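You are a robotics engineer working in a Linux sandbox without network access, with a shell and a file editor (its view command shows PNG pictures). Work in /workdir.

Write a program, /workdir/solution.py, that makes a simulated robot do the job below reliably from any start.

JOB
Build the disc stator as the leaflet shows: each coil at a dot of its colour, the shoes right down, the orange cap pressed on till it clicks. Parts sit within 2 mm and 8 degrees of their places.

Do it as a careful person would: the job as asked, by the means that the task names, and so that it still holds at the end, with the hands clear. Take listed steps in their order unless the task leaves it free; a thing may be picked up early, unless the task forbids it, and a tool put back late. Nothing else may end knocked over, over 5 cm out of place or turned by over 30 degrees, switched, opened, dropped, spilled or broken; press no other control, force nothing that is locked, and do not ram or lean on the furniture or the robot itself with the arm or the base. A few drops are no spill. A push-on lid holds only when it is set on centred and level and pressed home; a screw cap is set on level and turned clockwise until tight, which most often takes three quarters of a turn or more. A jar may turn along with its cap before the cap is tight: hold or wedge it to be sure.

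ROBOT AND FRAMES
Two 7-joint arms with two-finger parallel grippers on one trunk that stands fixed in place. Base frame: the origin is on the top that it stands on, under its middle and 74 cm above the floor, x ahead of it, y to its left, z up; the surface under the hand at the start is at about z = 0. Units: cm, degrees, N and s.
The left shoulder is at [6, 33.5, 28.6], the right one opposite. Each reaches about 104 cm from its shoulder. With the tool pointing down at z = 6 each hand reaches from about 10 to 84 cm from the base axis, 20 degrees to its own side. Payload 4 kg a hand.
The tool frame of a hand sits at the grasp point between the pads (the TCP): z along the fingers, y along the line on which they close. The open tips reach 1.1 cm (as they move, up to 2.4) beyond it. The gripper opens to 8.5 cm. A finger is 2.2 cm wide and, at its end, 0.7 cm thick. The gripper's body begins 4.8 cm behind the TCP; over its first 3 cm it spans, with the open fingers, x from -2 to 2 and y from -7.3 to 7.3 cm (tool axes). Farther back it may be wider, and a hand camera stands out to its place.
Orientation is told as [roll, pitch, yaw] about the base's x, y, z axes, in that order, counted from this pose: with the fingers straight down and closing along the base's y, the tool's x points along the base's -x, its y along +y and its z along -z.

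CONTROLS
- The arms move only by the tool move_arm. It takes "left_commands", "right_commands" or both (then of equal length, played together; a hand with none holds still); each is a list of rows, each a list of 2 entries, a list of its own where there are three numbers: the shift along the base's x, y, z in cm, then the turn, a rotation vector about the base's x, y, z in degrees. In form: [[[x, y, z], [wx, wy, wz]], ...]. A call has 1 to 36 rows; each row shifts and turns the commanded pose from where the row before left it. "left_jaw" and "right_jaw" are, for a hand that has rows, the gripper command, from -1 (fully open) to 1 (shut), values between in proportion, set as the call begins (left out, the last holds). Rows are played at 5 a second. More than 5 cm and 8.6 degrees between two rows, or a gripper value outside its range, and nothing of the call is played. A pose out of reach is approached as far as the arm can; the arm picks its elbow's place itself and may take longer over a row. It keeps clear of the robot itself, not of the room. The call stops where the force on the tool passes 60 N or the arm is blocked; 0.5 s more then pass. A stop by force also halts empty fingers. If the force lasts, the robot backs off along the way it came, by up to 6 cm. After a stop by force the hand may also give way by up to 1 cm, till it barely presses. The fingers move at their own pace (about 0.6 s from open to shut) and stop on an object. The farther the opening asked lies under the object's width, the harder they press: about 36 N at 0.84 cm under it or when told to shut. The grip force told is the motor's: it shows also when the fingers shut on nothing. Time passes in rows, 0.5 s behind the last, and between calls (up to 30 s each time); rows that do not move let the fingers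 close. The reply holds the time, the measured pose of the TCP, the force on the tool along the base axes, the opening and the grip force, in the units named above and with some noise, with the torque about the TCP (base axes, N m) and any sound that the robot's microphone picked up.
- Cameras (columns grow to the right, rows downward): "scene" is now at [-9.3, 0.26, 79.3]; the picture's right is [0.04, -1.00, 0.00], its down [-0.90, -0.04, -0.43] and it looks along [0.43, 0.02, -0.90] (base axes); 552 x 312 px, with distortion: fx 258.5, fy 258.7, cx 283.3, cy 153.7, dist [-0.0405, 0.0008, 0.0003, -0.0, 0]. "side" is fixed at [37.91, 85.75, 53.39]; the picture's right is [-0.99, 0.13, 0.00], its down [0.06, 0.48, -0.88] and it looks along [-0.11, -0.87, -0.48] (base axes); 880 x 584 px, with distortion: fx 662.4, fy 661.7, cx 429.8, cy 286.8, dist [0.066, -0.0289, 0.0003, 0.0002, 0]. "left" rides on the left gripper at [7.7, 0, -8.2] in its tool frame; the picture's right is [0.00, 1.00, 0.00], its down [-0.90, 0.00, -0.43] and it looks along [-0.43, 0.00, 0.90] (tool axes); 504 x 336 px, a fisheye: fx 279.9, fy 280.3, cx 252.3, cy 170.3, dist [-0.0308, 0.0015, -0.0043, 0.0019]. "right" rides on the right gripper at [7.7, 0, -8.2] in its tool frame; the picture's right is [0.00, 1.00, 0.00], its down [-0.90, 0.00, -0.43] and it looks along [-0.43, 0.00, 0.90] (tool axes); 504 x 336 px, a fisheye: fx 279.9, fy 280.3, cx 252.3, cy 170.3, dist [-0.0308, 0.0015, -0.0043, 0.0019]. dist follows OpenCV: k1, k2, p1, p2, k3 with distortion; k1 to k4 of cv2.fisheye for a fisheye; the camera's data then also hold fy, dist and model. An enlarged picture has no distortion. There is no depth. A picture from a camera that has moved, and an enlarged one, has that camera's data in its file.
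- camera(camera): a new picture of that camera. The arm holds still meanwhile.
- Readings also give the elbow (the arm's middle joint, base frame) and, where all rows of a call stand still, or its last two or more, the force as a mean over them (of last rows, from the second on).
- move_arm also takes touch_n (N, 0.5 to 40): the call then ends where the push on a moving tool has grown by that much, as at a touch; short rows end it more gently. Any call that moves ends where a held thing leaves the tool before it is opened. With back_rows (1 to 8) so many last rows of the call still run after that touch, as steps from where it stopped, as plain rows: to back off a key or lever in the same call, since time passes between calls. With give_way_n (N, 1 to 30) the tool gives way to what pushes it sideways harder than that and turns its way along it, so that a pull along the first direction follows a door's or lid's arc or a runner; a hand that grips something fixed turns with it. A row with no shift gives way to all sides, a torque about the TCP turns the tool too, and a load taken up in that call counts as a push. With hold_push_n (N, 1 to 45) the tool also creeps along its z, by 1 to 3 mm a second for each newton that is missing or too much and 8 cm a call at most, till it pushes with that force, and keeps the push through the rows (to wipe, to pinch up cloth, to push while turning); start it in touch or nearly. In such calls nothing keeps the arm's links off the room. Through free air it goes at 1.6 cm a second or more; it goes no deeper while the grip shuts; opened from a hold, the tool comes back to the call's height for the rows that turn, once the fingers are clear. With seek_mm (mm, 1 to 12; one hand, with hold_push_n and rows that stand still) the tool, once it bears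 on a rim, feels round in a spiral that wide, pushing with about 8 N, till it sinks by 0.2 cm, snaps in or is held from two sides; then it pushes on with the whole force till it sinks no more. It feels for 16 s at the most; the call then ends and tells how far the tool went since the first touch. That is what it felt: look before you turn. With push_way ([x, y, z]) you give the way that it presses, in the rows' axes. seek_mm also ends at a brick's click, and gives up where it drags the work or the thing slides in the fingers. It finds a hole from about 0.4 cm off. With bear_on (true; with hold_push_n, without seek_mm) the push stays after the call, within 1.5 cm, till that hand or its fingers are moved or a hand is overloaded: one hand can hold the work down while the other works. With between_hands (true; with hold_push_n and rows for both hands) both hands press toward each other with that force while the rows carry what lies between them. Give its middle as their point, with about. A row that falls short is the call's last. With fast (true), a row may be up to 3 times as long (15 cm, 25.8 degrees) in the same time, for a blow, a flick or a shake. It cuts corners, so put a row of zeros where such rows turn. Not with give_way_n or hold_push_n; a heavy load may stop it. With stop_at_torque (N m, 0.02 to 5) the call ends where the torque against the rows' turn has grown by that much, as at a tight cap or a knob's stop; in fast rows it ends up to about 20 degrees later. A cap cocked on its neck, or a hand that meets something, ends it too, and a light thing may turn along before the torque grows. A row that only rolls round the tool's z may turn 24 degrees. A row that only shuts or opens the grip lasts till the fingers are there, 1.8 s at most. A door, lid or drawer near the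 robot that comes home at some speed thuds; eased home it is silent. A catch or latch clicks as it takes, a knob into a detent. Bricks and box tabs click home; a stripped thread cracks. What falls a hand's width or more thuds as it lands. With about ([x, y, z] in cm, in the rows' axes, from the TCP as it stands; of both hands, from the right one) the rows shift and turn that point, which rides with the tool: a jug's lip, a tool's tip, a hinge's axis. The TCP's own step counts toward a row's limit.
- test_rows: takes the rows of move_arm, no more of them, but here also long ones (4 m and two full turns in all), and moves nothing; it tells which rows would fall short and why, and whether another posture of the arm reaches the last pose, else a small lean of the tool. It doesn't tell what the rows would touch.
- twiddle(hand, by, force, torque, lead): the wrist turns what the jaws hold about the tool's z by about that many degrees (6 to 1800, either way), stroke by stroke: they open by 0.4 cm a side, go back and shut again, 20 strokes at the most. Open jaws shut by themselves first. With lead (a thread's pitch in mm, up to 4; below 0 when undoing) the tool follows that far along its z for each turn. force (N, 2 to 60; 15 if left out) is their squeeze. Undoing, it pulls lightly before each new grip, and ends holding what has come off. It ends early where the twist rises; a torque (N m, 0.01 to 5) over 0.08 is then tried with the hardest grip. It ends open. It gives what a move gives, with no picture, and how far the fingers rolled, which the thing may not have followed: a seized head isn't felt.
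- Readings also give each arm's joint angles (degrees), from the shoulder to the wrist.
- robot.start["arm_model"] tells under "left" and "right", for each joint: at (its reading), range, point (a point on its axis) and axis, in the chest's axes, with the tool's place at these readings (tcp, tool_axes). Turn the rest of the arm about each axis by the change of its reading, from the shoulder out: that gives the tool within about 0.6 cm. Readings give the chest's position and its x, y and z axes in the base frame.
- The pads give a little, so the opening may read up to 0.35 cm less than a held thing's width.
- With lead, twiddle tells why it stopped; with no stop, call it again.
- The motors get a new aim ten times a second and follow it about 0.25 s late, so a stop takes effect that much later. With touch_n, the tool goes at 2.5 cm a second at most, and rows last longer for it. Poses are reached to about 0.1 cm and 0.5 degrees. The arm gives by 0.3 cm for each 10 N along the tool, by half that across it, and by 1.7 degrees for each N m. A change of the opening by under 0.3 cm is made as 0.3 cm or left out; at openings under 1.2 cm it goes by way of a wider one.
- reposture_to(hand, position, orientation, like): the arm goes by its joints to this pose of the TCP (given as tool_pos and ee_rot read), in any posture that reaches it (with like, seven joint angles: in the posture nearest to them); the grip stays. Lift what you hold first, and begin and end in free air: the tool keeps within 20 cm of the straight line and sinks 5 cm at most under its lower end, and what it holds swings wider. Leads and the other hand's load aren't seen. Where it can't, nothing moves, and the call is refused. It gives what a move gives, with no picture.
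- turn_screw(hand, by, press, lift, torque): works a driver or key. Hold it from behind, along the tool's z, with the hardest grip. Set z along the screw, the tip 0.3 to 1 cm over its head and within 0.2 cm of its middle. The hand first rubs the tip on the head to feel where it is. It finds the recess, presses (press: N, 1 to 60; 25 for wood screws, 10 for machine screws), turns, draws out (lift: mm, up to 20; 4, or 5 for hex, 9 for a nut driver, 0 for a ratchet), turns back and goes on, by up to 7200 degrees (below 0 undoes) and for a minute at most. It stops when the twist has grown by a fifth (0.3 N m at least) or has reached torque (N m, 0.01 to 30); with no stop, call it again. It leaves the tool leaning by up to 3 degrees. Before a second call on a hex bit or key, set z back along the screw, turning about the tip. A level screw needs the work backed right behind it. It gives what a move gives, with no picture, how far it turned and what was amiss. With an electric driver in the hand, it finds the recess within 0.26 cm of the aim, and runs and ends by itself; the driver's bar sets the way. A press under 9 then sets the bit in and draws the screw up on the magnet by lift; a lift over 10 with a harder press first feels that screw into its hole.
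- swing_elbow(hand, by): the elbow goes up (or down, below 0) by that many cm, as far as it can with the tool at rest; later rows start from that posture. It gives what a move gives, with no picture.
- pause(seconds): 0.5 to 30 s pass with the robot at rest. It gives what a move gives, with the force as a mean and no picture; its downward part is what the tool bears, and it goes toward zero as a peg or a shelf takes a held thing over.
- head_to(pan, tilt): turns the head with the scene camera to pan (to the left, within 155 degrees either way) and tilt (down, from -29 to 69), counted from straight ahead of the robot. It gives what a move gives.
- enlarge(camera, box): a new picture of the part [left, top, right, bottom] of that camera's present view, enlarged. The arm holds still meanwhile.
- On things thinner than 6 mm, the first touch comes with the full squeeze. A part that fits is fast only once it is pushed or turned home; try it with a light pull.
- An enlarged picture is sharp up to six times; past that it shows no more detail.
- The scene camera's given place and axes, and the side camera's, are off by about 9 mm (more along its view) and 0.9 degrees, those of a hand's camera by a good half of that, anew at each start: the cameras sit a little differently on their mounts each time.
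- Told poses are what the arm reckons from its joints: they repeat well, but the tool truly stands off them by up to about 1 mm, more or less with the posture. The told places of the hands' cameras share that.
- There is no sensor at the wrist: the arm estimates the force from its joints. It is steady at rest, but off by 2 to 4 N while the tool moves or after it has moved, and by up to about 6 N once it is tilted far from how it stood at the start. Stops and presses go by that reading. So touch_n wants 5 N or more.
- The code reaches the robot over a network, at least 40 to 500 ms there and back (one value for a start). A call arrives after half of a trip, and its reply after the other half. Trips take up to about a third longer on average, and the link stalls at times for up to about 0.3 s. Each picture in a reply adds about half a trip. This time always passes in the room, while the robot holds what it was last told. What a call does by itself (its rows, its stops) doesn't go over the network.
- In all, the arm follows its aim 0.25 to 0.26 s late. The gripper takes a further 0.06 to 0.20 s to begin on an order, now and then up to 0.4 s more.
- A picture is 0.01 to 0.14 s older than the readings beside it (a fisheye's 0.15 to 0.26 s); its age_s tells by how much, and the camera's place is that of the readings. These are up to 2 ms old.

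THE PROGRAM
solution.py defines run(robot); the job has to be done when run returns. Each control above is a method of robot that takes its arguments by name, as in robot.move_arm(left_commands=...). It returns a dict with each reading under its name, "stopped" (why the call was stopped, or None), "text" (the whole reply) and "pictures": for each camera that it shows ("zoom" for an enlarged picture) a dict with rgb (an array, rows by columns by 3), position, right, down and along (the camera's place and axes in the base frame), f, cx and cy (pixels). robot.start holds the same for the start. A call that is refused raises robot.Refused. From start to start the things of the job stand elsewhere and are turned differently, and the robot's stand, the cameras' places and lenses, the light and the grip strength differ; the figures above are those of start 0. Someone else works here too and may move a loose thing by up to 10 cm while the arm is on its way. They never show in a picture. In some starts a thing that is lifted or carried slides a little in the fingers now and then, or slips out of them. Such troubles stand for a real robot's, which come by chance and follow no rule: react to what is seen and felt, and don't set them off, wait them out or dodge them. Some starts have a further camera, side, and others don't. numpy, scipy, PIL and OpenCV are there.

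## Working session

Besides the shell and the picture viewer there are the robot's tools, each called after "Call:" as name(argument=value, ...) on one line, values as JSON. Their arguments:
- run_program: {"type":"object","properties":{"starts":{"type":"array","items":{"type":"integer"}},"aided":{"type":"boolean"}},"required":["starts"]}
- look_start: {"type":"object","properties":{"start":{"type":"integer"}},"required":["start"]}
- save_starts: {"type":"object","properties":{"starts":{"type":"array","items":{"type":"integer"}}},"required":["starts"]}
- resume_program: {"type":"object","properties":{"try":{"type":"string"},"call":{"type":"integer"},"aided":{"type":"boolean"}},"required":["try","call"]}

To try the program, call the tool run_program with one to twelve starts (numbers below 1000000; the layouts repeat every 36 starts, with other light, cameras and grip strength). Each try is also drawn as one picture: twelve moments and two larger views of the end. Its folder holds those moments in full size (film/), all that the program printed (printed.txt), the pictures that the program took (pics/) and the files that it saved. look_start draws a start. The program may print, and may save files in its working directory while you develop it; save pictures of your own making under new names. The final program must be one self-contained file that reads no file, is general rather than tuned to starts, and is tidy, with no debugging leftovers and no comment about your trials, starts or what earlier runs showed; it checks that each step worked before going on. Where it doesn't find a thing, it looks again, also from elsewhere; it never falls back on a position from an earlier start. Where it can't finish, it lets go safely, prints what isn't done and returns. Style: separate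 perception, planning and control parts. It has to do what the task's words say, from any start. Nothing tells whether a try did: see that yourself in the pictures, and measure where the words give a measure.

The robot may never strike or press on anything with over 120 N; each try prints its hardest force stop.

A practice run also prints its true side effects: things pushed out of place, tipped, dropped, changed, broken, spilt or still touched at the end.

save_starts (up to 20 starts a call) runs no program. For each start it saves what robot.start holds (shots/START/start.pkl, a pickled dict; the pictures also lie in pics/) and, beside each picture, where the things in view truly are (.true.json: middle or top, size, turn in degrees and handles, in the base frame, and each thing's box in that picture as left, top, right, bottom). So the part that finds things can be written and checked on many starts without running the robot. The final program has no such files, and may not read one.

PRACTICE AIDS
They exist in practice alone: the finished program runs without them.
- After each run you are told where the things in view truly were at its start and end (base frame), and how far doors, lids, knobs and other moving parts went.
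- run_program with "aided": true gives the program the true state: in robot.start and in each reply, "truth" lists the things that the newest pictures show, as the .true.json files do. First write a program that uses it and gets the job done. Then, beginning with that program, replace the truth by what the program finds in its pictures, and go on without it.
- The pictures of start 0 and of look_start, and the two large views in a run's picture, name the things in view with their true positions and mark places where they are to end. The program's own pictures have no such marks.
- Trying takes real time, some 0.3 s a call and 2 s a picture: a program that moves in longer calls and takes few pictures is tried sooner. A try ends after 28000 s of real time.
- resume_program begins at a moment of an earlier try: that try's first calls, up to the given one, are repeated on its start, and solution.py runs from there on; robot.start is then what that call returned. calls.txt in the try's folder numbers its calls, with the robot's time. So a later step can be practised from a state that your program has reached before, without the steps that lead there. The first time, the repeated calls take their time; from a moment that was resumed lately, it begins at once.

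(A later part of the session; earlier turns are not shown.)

```bash
cd /workdir; cat src/s6* src/s7*
```

```text
# =============================================================================
# What is known of the bench
# =============================================================================

WORK_RADIUS = 58.0
SEAT_HEIGHTS = {DISC: PLATE_TOP, **dict.fromkeys(COILS.values(), 1.7), SHOE: 2.8, RING: 2.8, CAP: 4.1}


class Bench:
    def __init__(self):
        self.nest = self.yoke = self.leaflet = self.tray = None
        self.dots = None        # the colour at each tooth
        self.loose = []         # parts that lie about
        self.built = []         # parts in the stator, in the yoke's frame
        self.vacated = []       # places where parts have lain
        self.lost = []          # parts that were last seen or held here
        self.refuted = []       # sightings that a close look did not bear out

    def fixtures(self):
        return [thing for thing in (self.nest, self.yoke, self.leaflet, self.tray) if thing]

    def stator(self):
        return [Thing(part.shape, self.yoke.pose @ part.pose) for part in self.built]

    def obstacles(self):
        return self.fixtures() + self.stator() + self.loose

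    def missing(self, shape):
        return NEEDED[shape] - sum(part.shape is shape for part in self.built)

    def known(self, shapes):
        return [thing for thing in self.loose if thing.shape in shapes]

    def note(self, things, doubt):
        """Takes in sightings; each replaces what was thought to lie there, and the weakest of too many is dropped."""
        for thing in distinct(things):
            if any(old.shape is thing.shape and distance(old.middle, thing.middle) < 1.5 for old in self.refuted):
                continue
            rivals = [old for old in self.loose if np.linalg.norm(old.middle - thing.middle) < 2.2]
            if all(old.doubt >= doubt if old.shape is thing.shape else old.score < thing.score for old in rivals):
                self.loose = [old for old in self.loose if old not in rivals]
                self.loose.append(Thing(thing.shape, self.resting(thing), thing.score, doubt))
            if len(self.known([thing.shape])) > self.missing(thing.shape):
                self.loose.remove(min(self.known([thing.shape]), key=lambda thing: thing.score))

    def refute(self, thing):
        self.loose.remove(thing)
        self.refuted.append(thing)

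    def on_stator(self, point):
        return distance(point, self.yoke.pose) < 7.5

    def seat_near(self, thing):
        """The open seat that a part lies in or right above, if there is one."""
        pose = inverse(self.yoke.pose) @ thing.pose
        return next((seat for seat in self.seats(thing.shape) if distance(seat, pose) < 0.4 and tilt_of(pose) < 10
                     and (not thing.shape.period or abs(wrap(yaw_of(pose) - yaw_of(seat))) < 8)), None)

    def seats(self, shape):
        """The poses that are still open to a part, in the yoke's frame."""
        lift = flat_pose(0, 0, SEAT_HEIGHTS[shape])
        if shape.period < 360:
            return [lift @ flat_pose(0, 0, 0, 60 * k) for k in range(6)]
        taken = [part.pose for part in self.built if part.shape is shape]
        return [lift @ slot for slot, colour in zip(SLOTS, self.dots) if shape in (SHOE, COILS[colour])
                and all(distance(slot, pose) > 1 for pose in taken)]

    def floors(self, shape, point):
        """The heights on which a part near a point may rest."""
        def outside(thing):
            return (np.abs(carry(inverse(thing.pose), point[None])[0, :2]) - thing.shape.half).max()

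        if self.on_stator(point):
            top = POST_TOP if shape.period < 360 else TOOTH_TOP + 0.7 * (self.missing(SHOE) < 6)
            return sorted({SEAT_HEIGHTS[shape], TOOTH_TOP, top})
        if outside(self.nest) < 1:
            return 0.0, NEST.height
        if self.tray and outside(self.tray) < -1.2:
            return (TRAY_FLOOR, TRAY_TOP) if shape is SHOE else (TRAY_TOP,)
        if self.tray and outside(self.tray) < 1:
            return 0.0, TRAY_FLOOR
        return (0.0,)

    def resting(self, thing):
        """A part's measured pose, made to agree with the floor under it."""
        propped = self.on_stator(thing.middle) and not thing.upright
        return thing.levelled(() if propped else self.floors(thing.shape, thing.middle))

    def spots(self):
        """Places that are surely on the table, as they lie between the things on it."""
        places = [*self.vacated, *(thing.middle for thing in self.fixtures() + self.loose if thing.score > 0.6)]
        spots = self.nest.pose[:3, 3] * (1, 1, 0) + grid(45, 3)
        return spots[Delaunay(np.vstack([places, X, Y])[:, :2]).find_simplex(spots[:, :2]) >= 0]


# =============================================================================
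# Looking
# =============================================================================

PLAUSIBLE = 0.34        # the least score at which a sighting is taken in
# Where a hand's camera is calibrated: its turn, how far from the yoke, how far beside it.
STATIONS = ((130, 24, (0, 0)), (45, 17, (-4, 3)), (-45, 23, (-3, -4)), (-130, 16, (0, 0)),
            (-90, 27, (0, 0)), (0, 20, (0, 0)), (90, 21, (0, 0)))


class Scout:
    """Takes pictures and keeps the bench up to date with them."""

    def __init__(self, body, bench, mover):
        self.body, self.bench, self.mover = body, bench, mover

    def use(self, hand):
        """Brings an arm out, with its camera calibrated."""
        self.mover.use(hand)
        if hand not in self.body.mounts:
            self.calibrate()

    def overview(self, pan, tilt):
        self.body.call("head_to", pan=float(pan), tilt=float(tilt))
        return self.body.picture("scene")

    def find_fixtures(self):
        """Finds the nest, the leaflet and the tray with the head's camera."""
        bench = self.bench
        for pan, tilt in ((0, 55), (40, 55), (-40, 55), (0, 40), (80, 60), (-80, 60)):
            view = View(self.overview(pan, tilt), self.body.tints["scene"])
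            centre = view.on_level(view.size * (0.5, 0.65), 0)
            nests = [nest for nest in sightings(view, NEST, centre, 50) if nest.score > 0.6]
            if nests:
                break
        else:
            raise Failure("the nest with the yoke was not found")
        bench.nest = Thing(NEST, nests[0].levelled([0]))
        bench.yoke = Thing(YOKE, bench.nest.pose)
        bench.leaflet = find_leaflet(view, bench.nest)
        self.find_tray(view, bench.nest.middle, 42, 0.5)

    def find_tray(self, view, centre, radius, doubt):
        bench = self.bench
        for tray in sightings(view, TRAY, centre, radius, [bench.leaflet]):
            least = bench.tray.score - 0.2 * bench.tray.doubt if bench.tray else 0.4
            if tray.score > least and distance(tray.pose, bench.nest.pose) > 12:
                bench.tray = Thing(TRAY, tray.levelled([0]), tray.score, doubt)

    def survey(self, shapes, pan=0):
        """Looks over the bench for loose parts, in enlarged pictures of the head's camera."""
        bench, centre = self.bench, self.bench.nest.middle
        self.mover.park()
        picture = self.overview(0.5 * np.degrees(np.arctan2(centre[1], centre[0])) + pan, 55)
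        tint = self.body.tints["scene"]
        nests = [nest for nest in matches(View(picture, tint), NEST, centre, 5) if nest.score > 0.5]
        correction = make_pose((centre - nests[0].middle) * (1, 1, 0) if nests else (0, 0, 0))
        whole, cover = View(picture, tint, correction), [bench.leaflet, bench.nest, Thing(COVER, bench.yoke.pose)]
        found = sightings(whole, DISC, centre, 45, cover)[:1] if DISC in shapes else []
        cover += found
        places = centre + grid(WORK_RADIUS, 4)
        for box in tiles(whole.project(places[whole.clear(places, cover)]), whole.size):
            view = View(self.body.picture("scene", box), tint, correction)
            corners = view.on_level(view.size * np.array([(0, 0), (0, 1), (1, 0), (1, 1)]), 0)
            middle = corners.mean(0)
            radius = min(40, np.linalg.norm(corners - middle, axis=1).max())
            for shape in shapes:
                if shape is not DISC:
                    found += sightings(view, shape, middle, radius, cover, 8 if shape is SHOE else 3,
                                       shape.rests if shape is SHOE or bench.built else None)
        bench.note([thing for thing in found
                    if thing.score > PLAUSIBLE and distance(thing.middle, centre) < WORK_RADIUS], 0.6)

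    def viewpoint(self, hand, point, away, like=None, but=()):
        like = self.body.tool(hand) if like is None else like
        return self.mover.space(hand, but).viewpoint(point, away, like, hand_balls(8.5))

    def look_at(self, point, away, like=None, opening=None, hands=HANDS):
        """Brings a hand's camera over a point, if it can with the arm that is out, or the first one named."""
        first = hands[0] if len(hands) == 1 else self.mover.hand
        for hand in sorted(hands, key=lambda hand: (hand != first, distance(self.body.linkages[hand].shoulder, point))):
            for length in (away, away + 8):
                pose = self.viewpoint(hand, point, length, like)
                if pose is not None:
                    if hand != self.mover.hand:
                        self.use(hand)
                    return self.mover.travel(pose, opening)
        raise Setback("a place is out of the hand cameras' reach")

    def view_of(self, point, margin):
        """The hand camera's view round a point, for finding loose parts in."""
        bench = self.bench
        view = self.body.hand_view(self.mover.hand, point[None], margin)
        if distance(point, bench.yoke.pose) < 11:
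            yoke = fit([view], bench.yoke, NESTED, bench.stator())
            view.backdrop = Backdrop(view, [yoke, *(Thing(part.shape, yoke.pose @ part.pose) for part in bench.built)])
        return view

    def scan(self, shapes, point, twist=0, radius=14):
        """Looks for parts on the table round a point with a hand's camera, turned by twist from how it stands."""
        bench = self.bench
        like = make_pose(rotation=turn(Z, twist)) @ self.mover.tool if twist and self.mover.hand else None
        self.look_at(point * (1, 1, 0), 27, like, 8.5)
        view = self.body.hand_view(self.mover.hand, point[None] * (1, 1, 0), radius + 2)
        if SHOE in shapes and (not bench.tray or bench.tray.doubt > 0.1):
            self.find_tray(view, point, radius, 0.1)
        cover = [bench.leaflet, Thing(COVER, bench.yoke.pose)]
        for shape in shapes:
            found = sightings(view, shape, point, radius, cover, 9 if shape is SHOE else 4, shape.rests)
            if twist and len(bench.known([shape])) < bench.missing(shape):
                found += sightings(view, shape, point, radius, cover, 3, shape.leanings, PROPPED)
            bench.note([thing for thing in found if thing.score > PLAUSIBLE], 0.3)

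    def scan_stator(self, shapes, twist=0):
        """Looks for parts that lie on the stator but are not built in."""
        bench, centre = self.bench, self.bench.yoke.middle
        like = make_pose(rotation=turn(Z, twist)) @ self.mover.tool if self.mover.hand else None
        self.look_at(centre, 24, like, 8.5)
        view = self.view_of(centre, 11)
        for shape in shapes:
            places, reach = ([centre], 9) if shape is DISC else (blobs(view, shape, centre, 10, (), 9, 3.0), 2)
            places = [place for place in places
                      if all(part.shape is not shape or distance(part.middle, place) > 1 for part in bench.stator())]
            found = sum((self.identify(view, shape, place, reach)[:1] for place in places[:5]), [])
            bench.note([thing for thing in found if thing.score > PLAUSIBLE], 0.3)

    def identify(self, view, shape, point, reach):
        """Ways in which a loose part may lie near a point, the best first."""
        bench, found = self.bench, []
        floors, stator = bench.floors(shape, point), bench.stator()
        for rests, slack in ((shape.rests, LOOSE if bench.on_stator(point) else RESTING), (shape.leanings, PROPPED)):
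            found += [thing for thing in matches(view, shape, point, reach, stator, floors, rests, slack)
                      if all(np.linalg.norm(part.middle - thing.middle) > 1 for part in stator if part.shape is shape)]
            if any(thing.convincing for thing in found):
                break
        return sorted(found, key=credit, reverse=True)

    def look_for(self, thing):
        """Looks for a part near where it was last seen or held."""
        bench, shapes = self.bench, [thing.shape]
        before = [known.middle for known in bench.known(shapes)]
        for twist in (0, 120):
            if distance(thing.middle, bench.yoke.pose) < 14:
                self.scan_stator(shapes, twist)
            self.scan(shapes, thing.middle, twist)
            if any(known.score > 0.45 and all(distance(known.middle, old) > 2 for old in before)
                   for known in bench.known(shapes)):
                return

    def search(self, shapes):
        """Looks farther and farther afield till a part of one of these shapes is known."""
        bench = self.bench

        def round_about(centre, reach, twist=0):
            places = centre + grid(reach, 17)
            places = places[np.argsort(np.linalg.norm(places - centre, axis=1))]
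            return [partial(self.scan, shapes, place, twist) for place in places]

        looks = round_about(bench.tray.middle, 26) if SHOE in shapes and bench.tray else []
        looks += [partial(self.survey, shapes, pan) for pan in (0, 35, -35)]
        looks += [partial(self.scan_stator, shapes), *round_about(bench.yoke.middle, 52), bench.refuted.clear]
        looks += [partial(self.scan_stator, shapes, 120), *round_about(bench.yoke.middle + (8, 8, 0), 52, 90)]
        for look in looks:
            if bench.known(shapes):
                return
            with contextlib.suppress(Setback):
                look()
        if not bench.known(shapes):
            raise Failure(f"no {' or '.join(shape.name for shape in shapes)} was found")

    def calibrate(self):
        """Measures the yoke from several sides, and with it how the hand's camera is mounted."""
        body, bench, hand = self.body, self.bench, self.mover.hand
        linkage, centre = body.linkages[hand], bench.yoke.middle
        out = centre - linkage.shoulder
        bearing = np.degrees(np.arctan2(out[1], out[0])) + 180
        way = -linkage.signs[6] * np.sign(body.joints(hand)[6])
        views, yokes = [], []
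        for yaw, away, aside in STATIONS:
            like = make_pose(rotation=turn(Z, bearing + way * yaw) @ TOOL_DOWN)
            self.look_at(centre - like[:3, :2] @ aside, away, like, 8.5, [hand])
            view = body.hand_view(hand, carry(flat_pose(*centre[:2]), YOKE.corners), 1 if views else 3)
            found = matches(view, YOKE, centre, 2 if views else 4, floors=(-1.6, -0.8, 0, 0.8, 1.6), slack=UNSURE)
            best = max(found, key=lambda yoke: yoke.score, default=None)
            if best and best.score > 0.65:
                views.append(view)
                yokes.append(best)
                centre = best.middle
            if len(views) == 4:
                break
        if len(views) < 3:
            raise Setback("the yoke could not be measured")
        mount, pose = calibrate(views, yokes)
        body.mounts[hand] = mount
        if bench.dots is None:
            shift = (pose[:3, 3] - bench.nest.pose[:3, 3]) * (1, 1, 0)
            for thing in bench.obstacles():
                thing.pose = shifted(thing.pose, shift)
            bench.yoke.pose = pose
            for view in views:
                view.pose = view.tool @ mount @ inverse(view.tool) @ view.told
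            bench.dots = dot_colours(views, bench.yoke)

    def inspect(self, thing, like=None, hands=HANDS):
        """Looks closely at a loose part and its neighbours: the view, and the ways in which it may lie."""
        bench, shape = self.bench, thing.shape
        self.look_at(thing.middle, 15 + 1.5 * shape.radius, like, hands=hands)
        view = self.view_of(thing.middle, shape.radius + 6)
        found = self.identify(view, shape, thing.middle, 2.5)
        if not found or found[0].score < PLAUSIBLE:
            bench.refute(thing)
            if thing.score > 0.5:
                bench.lost.append(thing)
            raise Setback(f"the {shape.name} is not where it was")
        thing.pose, thing.score, thing.doubt = bench.resting(found[0]), found[0].score, 0
        for other in bench.loose:
            if other.doubt and distance(other.middle, thing.middle) < 7.5 and view.shows(other.middle, 30):
                seen = matches(view, other.shape, other.middle, 1.5, floors=bench.floors(other.shape, other.middle)[:1])
                if seen and seen[0].score > 0.5:
                    other.pose, other.doubt = bench.resting(seen[0]), 0.1
        return view, [option for option in found[:8] if credit(option) > 0.4 * credit(found[0])]

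    def confirm(self, thing, first, options):
        """Settles a part's pose with a second view."""
        bench, shape = self.bench, thing.shape
        view = self.view_of(thing.middle, shape.radius + 3)

        def best_of(things):
            views, stator = [first, view], bench.stator()
            tries = [(option, PROPPED) for option in things]
            tries += [(option.erect(), STANDING) for option in things if tilt_of(option.pose) < 20]
            return max((judged(views, fit(views, *start, stator, reach=0.4), stator) for start in tries), key=credit)

        best = best_of(options)
        if not best.convincing:
            best = best_of([best, *self.identify(view, shape, thing.middle, 2)[:6]])
        if best.score < 0.28:
            raise Setback(f"the {shape.name} does not lie as it seemed to")
        close = fit([view], Thing(shape, bench.resting(best)), RESTING, bench.stator(), reach=0.4)
        thing.pose, thing.score = bench.resting(close if close.score > best.score - 0.15 else best), best.score

    def measure_load(self, points=np.zeros((0, 3))):
        """Measures how the held part sits in the fingers, in a picture that shows the points too."""
        mover, tool = self.mover, self.mover.tool
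        part = Thing(mover.load.shape, tool @ mover.load.pose)
        view = self.body.hand_view(mover.hand, np.vstack([points, carry(part.pose, part.shape.corners)]), 0.8)
        part = refit(view, part)
        if part.score > 0.3:
            mover.load = Thing(part.shape, inverse(tool) @ part.pose, part.score)
        return view, part

    def measure_yoke(self, view, others=()):
        """Brings the yoke's pose up to date, as it can turn and shift a little in its nest."""
        bench, best = self.bench, None
        last = flat_pose(*bench.yoke.pose[:2, 3], 0, yaw_of(bench.yoke.pose))
        for x, y, yaw in ((0, 0, 0), (0, 0, 3), (0, 0, -3), (0.35, 0, 0), (-0.35, 0, 0), (0, 0.35, 0), (0, -0.35, 0),
                          (0, 0, 7), (0, 0, -7)):
            yoke = fit([view], Thing(YOKE, last @ flat_pose(x, y, 0, yaw)), NESTED, [*others, *bench.stator()])
            if best is None or yoke.score > best.score + 0.05:
                best = yoke
            if best.score > 0.7:
                break
        if best.score > 0.3:
            bench.yoke.pose = flat_pose(*best.pose[:3, 3], yaw_of(best.pose))

    def measure_hover(self, seat):
        """Measures the held part and the yoke under it in one picture."""
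        yoke = self.bench.yoke
        rim = carry(yoke.pose, YOKE.corners)
        near = np.linalg.norm(rim - (yoke.pose @ seat)[:3, 3], axis=1) < 9
        view, part = self.measure_load(rim[near & ((rim - yoke.middle) @ self.mover.tool[:3, 0] > -2)])
        self.measure_yoke(view, [part])

    def measure_seated(self, shape, seat):
        """A part as it shows at its seat, from where the hand is."""
        bench = self.bench
        view = self.body.hand_view(self.mover.hand, carry(bench.yoke.pose, YOKE.corners), 0.5)
        self.measure_yoke(view, [Thing(shape, bench.yoke.pose @ seat)])
        others = [bench.yoke, *bench.stator()]
        tries = [Thing(shape, shifted(bench.yoke.pose @ seat, height * Z)) for height in (0, 0.6, 1.2, 2.0)]
        found = [judged([view], fit([view], thing, (0.15, 0.15, 0.5, 2, 2, 3), others), others) for thing in tries]
        return max(found, key=lambda thing: thing.score)
```

```bash
cd /workdir; cat src/s5*; cat dev/lg.sh; cat dev/hook.py
```

```text
# =============================================================================
# Control
# =============================================================================

PARKING_HEIGHT = 41.0
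PARKING_RADIUS = 46.0
UPRIGHT_RADIUS = 31.5   # at that height the upper arm stands upright here, so its joints can unwind freely
HIGH_ROAD = 38.0        # above everything on the bench
TOUCH = 7.0


class Setback(Exception):
    """A step that did not work, and may be tried anew."""


class Failure(Exception):
    """The job cannot be finished."""


class Dropped(Setback):
    def __init__(self, thing):
        super().__init__(f"the {thing.shape.name} slipped out of the fingers")
        self.thing = thing


def jaw_for(opening):
    return float(np.clip(1 - opening / 4.25, -1, 1))


def rows_along(start, poses, step, swivel=8.0):
    """Rows for move_arm that lead from start through the poses, at an even pace."""
    poses = np.concatenate([start[None], poses])
    turns = spin_of(poses[1:, :3, :3] @ np.swapaxes(poses[:-1, :3, :3], 1, 2))
    shifts = np.diff(poses[:, :3, 3], axis=0)
    lengths = np.maximum(np.linalg.norm(shifts, axis=1) / step, np.linalg.norm(turns, axis=1) / swivel)
    marks = np.concatenate([[0], np.cumsum(lengths + 1e-6)])
    at = np.linspace(0, marks[-1], max(1, int(np.ceil(marks[-1] - 0.01))) + 1)
    k = np.clip(np.searchsorted(marks, at) - 1, 0, len(lengths) - 1)
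    share = ((at - marks[k]) / np.diff(marks)[k])[:, None]
    positions, rotations = poses[k, :3, 3] + share * shifts[k], spin(share * turns[k]) @ poses[k, :3, :3]
    return np.stack([np.diff(positions, axis=0), spin_of(rotations[1:] @ np.swapaxes(rotations[:-1], 1, 2))], 1)


class Body:
    """The robot's controls, told in poses and views."""

    def __init__(self, robot):
        self.robot, self.reading = robot, dict(robot.start)
        chest = np.array(robot.start["chest position"])
        self.linkages = {hand: Linkage(robot.start["arm_model"][hand], chest) for hand in HANDS}
        self.clicks = 0         # how often something was heard to snap in
        self.mounts = {}        # how each hand's camera sits off its told place
        self.tints = {camera: tint_of(picture) for camera, picture in robot.start["pictures"].items()}
        self.hand_pictures = {hand: (self.tool(hand), robot.start["pictures"][hand]) for hand in HANDS}

    def call(self, control, **arguments):
        try:
            reply = getattr(self.robot, control)(**arguments)
        except self.robot.Refused as refusal:
            raise Setback(f"{control} was refused: {refusal}") from refusal
        self.reading.update(reply)
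        self.clicks += any(line.startswith("heard") and ("snap" in line or "click" in line)
                           for line in reply["text"].splitlines())
        return reply

    def tool(self, hand):
        rotation = Rotation.from_euler("xyz", self.reading[f"{hand}_ee_rot"], degrees=True).as_matrix()
        return make_pose(self.reading[f"{hand}_tool_pos"], rotation @ TOOL_DOWN)

    def joints(self, hand):
        return np.array(self.reading[f"{hand}_joint angles"])

    def twist(self, hand):
        """How far the upper arm is turned from where it has the elbow up."""
        return abs(self.joints(hand)[2])

    def opening(self, hand):
        return self.reading[f"{hand}_opening"]

    def play(self, hand, rows, opening=None, **options):
        """Plays rows, and tells why they stopped, if they did."""
        if opening is not None:
            options[f"{hand}_jaw"] = jaw_for(opening)
        for part in np.array_split(rows, -(-len(rows) // 36)):
            stopped = self.call("move_arm", **{f"{hand}_commands": part.tolist()}, **options)["stopped"]
            if stopped:
                return stopped
        return None

    def follow(self, hand, poses, step=4.0, settle=0, **options):
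        rows = rows_along(self.tool(hand), np.reshape(poses, (-1, 4, 4)), step)
        return self.play(hand, np.concatenate([rows, np.zeros((settle, 2, 3))]), **options)

    def stay(self, hand, rows=1, **options):
        return self.play(hand, np.zeros((rows, 2, 3)), **options)

    def raise_elbow(self, hand):
        with contextlib.suppress(Setback):
            self.call("swing_elbow", hand=hand, by=40)

    def reposture(self, hand, pose):
        angles = Rotation.from_matrix(pose[:3, :3] @ TOOL_DOWN).as_euler("xyz", degrees=True)
        like = self.linkages[hand].solve(pose[None])[0][0]
        self.call("reposture_to", hand=hand, position=pose[:3, 3].tolist(), orientation=angles.tolist(),
                  like=like.tolist())

    def at(self, hand, pose, within=0.6):
        tool = self.tool(hand)
        return np.linalg.norm(tool[:3, 3] - pose[:3, 3]) < within and angle_between(tool, pose) < 5 * within

    def picture(self, camera, box=None):
        if box is None:
            return self.call("camera", camera=camera)["pictures"][camera]
        return self.call("enlarge", camera=camera, box=[int(v) for v in box])["pictures"]["zoom"]

    def hand_view(self, hand, points, margin):
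        """What a hand's camera sees, enlarged to the given points and a margin round them."""
        tool, tint = self.tool(hand), self.tints[hand]
        correction = tool @ self.mounts.get(hand, np.eye(4)) @ inverse(tool)
        first_tool, first_picture = self.hand_pictures[hand]
        whole = View(first_picture, tint, correction @ tool @ inverse(first_tool))
        pixels, away = whole.project(points), np.linalg.norm(points - whole.eye, axis=1).mean()
        half = np.minimum(max(45, np.ptp(pixels, axis=0).max() / 2 + margin * whole.focal[0] / away), whole.size / 2)
        centre = np.clip((pixels.min(0) + pixels.max(0)) / 2, half, whole.size - half)
        picture = self.picture(hand, [*(centre - half), *(centre + half)])
        return View(picture, tint, correction, tool, fingers(tool, self.opening(hand)), away)


class Mover:
    """Moves one arm at a time over the bench, while the other is parked."""

    def __init__(self, body, bench):
        self.body, self.bench = body, bench
        self.hand = None        # the arm that is out
        self.load = None        # what it holds, in the tool's frame
        self.grip = 0.0         # the opening at which it took that
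        self.shunned = {hand: [] for hand in HANDS}     # poses that did not work out

    @property
    def tool(self):
        return self.body.tool(self.hand)

    def space(self, hand, but=()):
        things = [thing for thing in self.bench.obstacles() if thing not in but]
        return Space(self.body.linkages, hand, things, self.shunned[hand])

    def give_up(self, pose, why):
        self.shunned[self.hand].append(pose)
        raise Setback(why)

    def poised(self, hand, bearing, radius, roll):
        """A pose high above the bench, with the fingers down and the last joint near an angle."""
        linkage = self.body.linkages[hand]
        position = linkage.shoulder * (1, 1, 0) + turn(Z, bearing) @ (radius, 0, PARKING_HEIGHT)
        yaw = bearing + 180 - linkage.signs[6] * np.clip(roll, -140, 140)
        return make_pose(position, turn(Z, yaw) @ TOOL_DOWN)

    def parking_pose(self, hand):
        return self.poised(hand, 95 if hand == "left" else -95, PARKING_RADIUS, self.body.joints(hand)[6])

    def unfold(self):
        """Parks both arms from the start, with their elbows up."""
        for hand in HANDS:
            tool = self.body.tool(hand)
            self.body.follow(hand, shifted(tool, Z * max(0, PARKING_HEIGHT - tool[2, 3])))
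        for hand in HANDS:
            self.body.reposture(hand, self.parking_pose(hand))

    def park(self):
        if self.hand:
            self.travel(self.parking_pose(self.hand))
        self.hand = None

    def use(self, hand):
        if hand != self.hand:
            self.park()
            self.hand = hand

    def travel(self, goal, opening=None):
        """Brings the tool to a pose, round whatever is in the way; if need be by way of a fresh posture."""
        if opening is not None and abs(opening - self.body.opening(self.hand)) < 0.3:
            opening = None
        if self.body.twist(self.hand) > 70 or not self.drive(goal, opening):
            self.unwind(goal)
            if not self.drive(goal, opening):
                self.give_up(goal, "the arm did not reach its pose")

    def unwind(self, goal):
        """Gives the arm a fresh posture, high above the bench and toward a pose."""
        if not self.drive(self.high_over(self.tool)):
            self.lift(max(0, HIGH_ROAD - self.tool[2, 3]), 4.0)
        self.body.raise_elbow(self.hand)
        for pose in (self.tool, goal):
            with contextlib.suppress(Setback):
                self.body.reposture(self.hand, self.high_over(pose))
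        self.check_load()

    def high_over(self, pose):
        """An easy pose high up, toward a given one."""
        linkage = self.body.linkages[self.hand]
        out = (pose[:3, 3] - linkage.shoulder) * (1, 1, 0)
        bearing = np.clip(np.degrees(np.arctan2(out[1], out[0])), *((-60, 95) if self.hand == "left" else (-95, 60)))
        return self.poised(self.hand, bearing, UPRIGHT_RADIUS, linkage.solve(pose[None])[0][0, 6])

    def drive(self, goal, opening=None):
        """Follows a free way to a pose, ends with the elbow up, and tells whether it got there."""
        body, hand = self.body, self.hand
        balls = hand_balls(max(body.opening(hand), opening or 0))
        if self.load:
            balls = np.vstack([balls, load_balls(self.load)])
        below = [thing for thing in (self.bench.yoke, self.bench.tray) if thing and self.load]
        route = self.space(hand).route(self.tool, body.joints(hand)[6], goal, balls, below)
        if route is None:
            return False
        body.follow(hand, route, step=3.5 if self.load else 4.8, settle=1, opening=opening)
        if body.twist(hand) > 45 and body.joints(hand)[1] > 0:
            body.raise_elbow(hand)
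        self.check_load()
        return body.at(hand, goal)

    def slide(self, goal, step=2.5, opening=None):
        """A short straight move through free air."""
        self.body.follow(self.hand, goal, step=step, settle=1, opening=opening)
        self.check_load()
        if not self.body.at(self.hand, goal):
            self.give_up(goal, "the arm did not reach its pose")

    def feel(self, *legs):
        """Moves through legs of (pose, step), and tells whether it touched something on the way."""
        starts = [self.tool] + [pose for pose, _ in legs]
        rows = np.concatenate([rows_along(start, pose[None], step) for start, (pose, step) in zip(starts, legs)])
        touched = self.body.play(self.hand, rows, touch_n=TOUCH)
        self.check_load()
        return touched is not None

    def back_off(self, length):
        self.body.follow(self.hand, self.tool @ flat_pose(0, 0, -length), step=1.5)

    def lift(self, height, step=1.5):
        self.body.follow(self.hand, shifted(self.tool, height * Z), step=step)
        self.check_load()

    def take(self, thing, grasp, width, play):
        """Goes down round a thing from the stand-off, and shuts the fingers on it."""
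        self.feel((grasp @ flat_pose(0, 0, -0.6), 0.45), (grasp, 0.3))
        if not self.body.at(self.hand, grasp, 0.3):
            self.back_off(STAND_OFF)
            self.give_up(grasp, f"the fingers met something on the way to the {thing.shape.name}")
        self.body.stay(self.hand, opening=max(0, width - 1.5))
        if not -0.55 < self.body.opening(self.hand) - width < 0.3:
            self.let_go(width + play)
            self.back_off(STAND_OFF)
            self.give_up(grasp, f"the fingers did not shut on the {thing.shape.name}")
        pose = inverse(self.tool) @ thing.pose
        off_centre = (inverse(grasp) @ thing.pose)[1, 3] - pose[1, 3]
        self.load, self.grip = Thing(thing.shape, shifted(pose, off_centre * Y)), self.body.opening(self.hand)

    def pull_out(self, height):
        """Lifts what was just taken; a grasp that fails to do so is not chosen again."""
        grasp = self.tool
        try:
            self.lift(height)
        except Dropped:
            self.shunned[self.hand].append(grasp)
            raise

    def forgive(self):
        self.shunned = {hand: [] for hand in HANDS}

    def press(self, force):
        self.body.stay(self.hand, 5, hold_push_n=force)

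    def wiggle(self):
        """Feels round for the way in, with a light push."""
        self.body.stay(self.hand, 3, hold_push_n=10, seek_mm=2, push_way=[0, 0, -1])
        self.check_load()

    def check_load(self):
        if self.load and self.body.opening(self.hand) < self.grip - 0.9:
            lost, self.load = Thing(self.load.shape, self.tool @ self.load.pose), None
            raise Dropped(lost)

    def let_go(self, opening):
        self.body.stay(self.hand, opening=opening)
        self.load = None


#!/bin/bash
# lg.sh RUN FROM TO [all] : log lines between sim times
f=$(ls -d /workdir/runs/$1* | tail -1)/log.txt
if [ -n "$4" ]; then awk -v a=$2 -v b=$3 '$1>=a && $1<=b' $f | cut -c1-${4} | awk '{$2="";print}'; else awk -v a=$2 -v b=$3 '$1>=a && $1<=b' $f | grep -v '   #\| known ' | cut -c1-165 | awk '{$2="";print}'; fi
# ---- development logging ----
import pickle as _pk, time as _tm, builtins as _bi, traceback as _tb
_LOG = open("log.txt", "w"); _EV = []; _S = {}
def _say(*a):
    b = _S.get("body"); _bi.print("%6.1f %4.0f" % (b.reading["time"] if b else 0, _tm.time() - _S.setdefault("t0", _tm.time())), *a, file=_LOG, flush=True)
def print(*a):
    _say("PRINT", *a)
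    if not str(a[0]).startswith("GAP"): _bi.print("%.0f" % _S["body"].reading["time"], *a)
def _r(v, n=2): return np.round(np.asarray(v, float), n).tolist()
def _tell(t): return f"{t.shape.name[:9]} {_r(t.pose[:3,3])} yaw {yaw_of(t.pose):.1f} tilt {tilt_of(t.pose):.1f} s {t.score:.2f}"
def _wrap(owner, name, after=None, before=None):
    old = getattr(owner, name) if owner else globals()[name]
    def new(*a, **k):
        if before: before(*a, **k)
        r = old(*a, **k)
        if after: after(r, *a, **k)
        return r
    setattr(owner, name, new) if owner else globals().__setitem__(name, new)
def _call(r, body, control, **k):
    _S["body"] = body
    if "truth" in r: _S["truth"] = r["truth"]
    if control in ("camera", "enlarge"):
        _S["pic"] = dict(list(r["pictures"].values())[0], camera=k["camera"], call=_S["calls"]); return
    h = k.get("hand") or ("left" if "left_commands" in k else "right")
    opt = {a: (round(b, 2) if isinstance(b, float) else b) for a, b in k.items() if "commands" not in a and a not in ("position", "orientation", "like", "hand")}
    extra = ""
    if r.get("stopped") or "hold_push_n" in k or "heard" in r["text"] or "reach" in r["text"]:
        extra = " || " + " ; ".join(l for l in r["text"].split("\n") if not any(w in l for w in ("_tool_pos", "_ee_rot", "_force:", "_torque", "_opening", "joint angles", "_elbow", "chest ", "head pan", "time:", "joints allow", "mean force"))).replace("the force on the tool changed by as much as was asked; the commanded pose now lies on the row's line, as far along as the tool", "TOUCH")[:420]
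    _say(f"  #{_S['calls']}", control, h[0], len(k.get(h + "_commands", ())), opt or "", _r(r[h + "_tool_pos"]), "F", _r(r[h + "_force"], 0), "o", r[h + "_opening"], "q %.0f %.0f %.0f q7 %.0f" % tuple(np.array(r[h + "_joint angles"])[[0, 1, 2, 6]]), extra)
_wrap(Body, "call", _call, lambda *a, **k: _S.update(calls=_S.get("calls", 0) + 1))
def _view(r, self, picture, *a, **k):
    self.index = next((i for i, e in enumerate(_EV) if e[0] == "view" and e[1]["picture"]["rgb"] is picture["rgb"]), None)
    if self.index is None or _EV[self.index][1]["picture"].get("call"):
        if "pic" in _S and _S["pic"]["rgb"] is picture["rgb"]:
            job = _S["job"]; hand = _S["pic"]["camera"]
            e = dict(picture=_S["pic"], tint=a[0], away=a[4] if len(a) > 4 else np.inf, pose=self.pose, tool=self.tool, opening=job.body.opening(hand) if hand in HANDS else None, truth=_S.get("truth"), by=[f.name for f in _tb.extract_stack()[-7:-2] if f.name != "new"], time=job.body.reading["time"],
                     built=[(t.shape.name, t.pose) for t in job.bench.built], things=[(t.shape.name, t.pose.copy()) for t in job.bench.fixtures() + job.bench.loose], load=job.mover.load and (job.mover.load.shape.name, job.mover.load.pose))
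            if self.index is None: self.index = len(_EV); _EV.append(("view", e))
            else: _EV[self.index] = ("view", e)
_wrap(View, "__init__", _view)
def _fit(r, views, thing, *a, **k):
    by = [f.name for f in _tb.extract_stack()[-5:-2] if f.name not in ("new", "<genexpr>", "<listcomp>")][-1]
    if by not in ("matches", "find_leaflet", "refit"):
        _EV.append(("fit", dict(by=by, views=[v.index for v in views], name=thing.shape.name, start=thing.pose, pose=r.pose, score=r.score)))
        if by == "measure_yoke": _say("fit", by, [v.index for v in views], _tell(r), "moved", _r(r.middle - thing.middle), _r(spin_of(r.pose[:3, :3] @ thing.pose[:3, :3].T), 1))
_wrap(None, "fit", _fit)
def _matches(r, view, shape, *a, **k):
    if view.tool is not None and r:
        _EV.append(("fit", dict(by="matches", views=[view.index], name=shape.name, start=r[0].pose, pose=r[0].pose, score=r[0].score)))
_wrap(None, "matches", _matches)
def _refit(r, view, thing, *a):
    _EV.append(("fit", dict(by="refit", views=[view.index], name=thing.shape.name, start=thing.pose, pose=r.pose, score=r.score)))
    ax = view.tool[:3, :3]
    _say("refit", view.index, _tell(r), "slid", _r((r.middle - thing.middle) @ ax), _r(spin_of(r.pose[:3, :3] @ thing.pose[:3, :3].T) @ ax, 1))
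_wrap(None, "refit", _refit)
_wrap(Planner, "plan", lambda r, p, t: _say("plan", r and (r.hand, "seat" if r.seats else "SHIFT", _r(r.goal[:3, 3], 1), "lean %.0f" % (180 - tilt_of(r.grasp)), "w %.2f cost %.0f" % (r.width, r.cost))))
_wrap(Scout, "scan", lambda r, s, sh, p, *a: _say("scan", _r(p, 0), [_tell(t) for t in s.bench.known(sh)], s.bench.tray and _tell(s.bench.tray)))
_wrap(Scout, "scan_stator", lambda r, s, sh, *a: _say("scan_stator", [_tell(t) for t in s.bench.known(sh)]))
_wrap(Scout, "inspect", lambda r, s, t, *a: _say("inspected", r[0].index, _tell(t), [(round(float(o.score), 2), int(tilt_of(o.pose))) for o in r[1][:4]]))
_wrap(Scout, "confirm", lambda r, s, t, *a: _say("confirmed", _tell(t)))
_wrap(None, "calibrate", lambda r, *a: _say("calibrated", _r(r[0][:3, 3]), _r(spin_of(r[0][:3, :3])), _r(r[1][:3, 3]), "yaw %.2f" % yaw_of(r[1])))
_wrap(None, "dot_colours", lambda r, *a: _say("dots", r))
_wrap(Scout, "survey", lambda r, s, *a, **k: [_say("known", _tell(t)) for t in s.bench.fixtures() + s.bench.loose])
def _dump(j):
    b = j.bench; f = lambda t: t and (t.shape.name, t.pose.tolist(), float(t.score), t.doubt)
    return dict(fix=[f(t) for t in (b.nest, b.yoke, b.leaflet, b.tray)], loose=[f(t) for t in b.loose], built=[f(t) for t in b.built], dots=b.dots,
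                vacated=[v.tolist() for v in b.vacated], mounts={h: m.tolist() for h, m in j.body.mounts.items()}, hand=j.mover.hand, calls=_S["calls"],
                pics={h: (t.tolist(), {k: (v.shape if k == "rgb" else np.asarray(v).tolist()) for k, v in p.items()}) for h, (t, p) in j.body.hand_pictures.items()},
                model=_S["model"], tints={k: v.tolist() for k, v in j.body.tints.items()})
def _handle(j, t):
    _say("HANDLE", _tell(t), "after call", _S["calls"]); _bi.print(repr(_dump(j)), file=open("states.txt", "a"))
_wrap(Job, "handle", before=_handle)
def _restore(robot, s):
    shapes = {x.name: x for x in (*PARTS, YOKE, NEST, TRAY, LEAFLET)}; g = lambda t: t and Thing(shapes[t[0]], np.array(t[1]), t[2], t[3])
    pics = {h: dict(p, rgb=np.zeros(p["rgb"], "u1")) for h, (t, p) in s["pics"].items()}
    first = robot.pause(seconds=0.5); robot.start.update(first); robot.start["arm_model"] = s["model"]; robot.start["pictures"] = pics
    j = Job(robot); b = j.bench; _S["calls"] = s["calls"] + 1
    j.body.hand_pictures = {h: (np.array(t), pics[h]) for h, (t, p) in s["pics"].items()}
    b.nest, b.yoke, b.leaflet, b.tray = map(g, s["fix"]); b.loose = list(map(g, s["loose"])); b.built = list(map(g, s["built"])); b.dots = s["dots"]
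    b.vacated = [np.array(v) for v in s["vacated"]]; j.body.mounts = {h: np.array(m) for h, m in s["mounts"].items()}; j.mover.hand = s["hand"]
    j.body.tints = {k: np.array(v, "f4") for k, v in s["tints"].items()}
    j.prepare = lambda: None
    return j
_wrap(Job, "__init__", lambda r, j, robot: _S.update(job=j, body=j.body, model={h: {k: np.asarray(v).tolist() for k, v in robot.start["arm_model"][h].items()} for h in HANDS}))
_run = run
def run(robot):
    t0 = _tm.time()
    try: _restore(robot, _STATE).carry_out() if "_STATE" in globals() else _run(robot)
    except Exception: _say(_tb.format_exc()); _bi.print(_tb.format_exc()[-500:])
    _say("END calls", _S.get("calls"), "real %.0f cpu %.0f" % (_tm.time() - t0, _tm.process_time()))
    for kind, e in _EV:
        if kind == "view": e["picture"] = dict(e["picture"], rgb=cv2.imencode(".png", e["picture"]["rgb"])[1])
    _pk.dump(_EV, open("log.pkl", "wb"))
```

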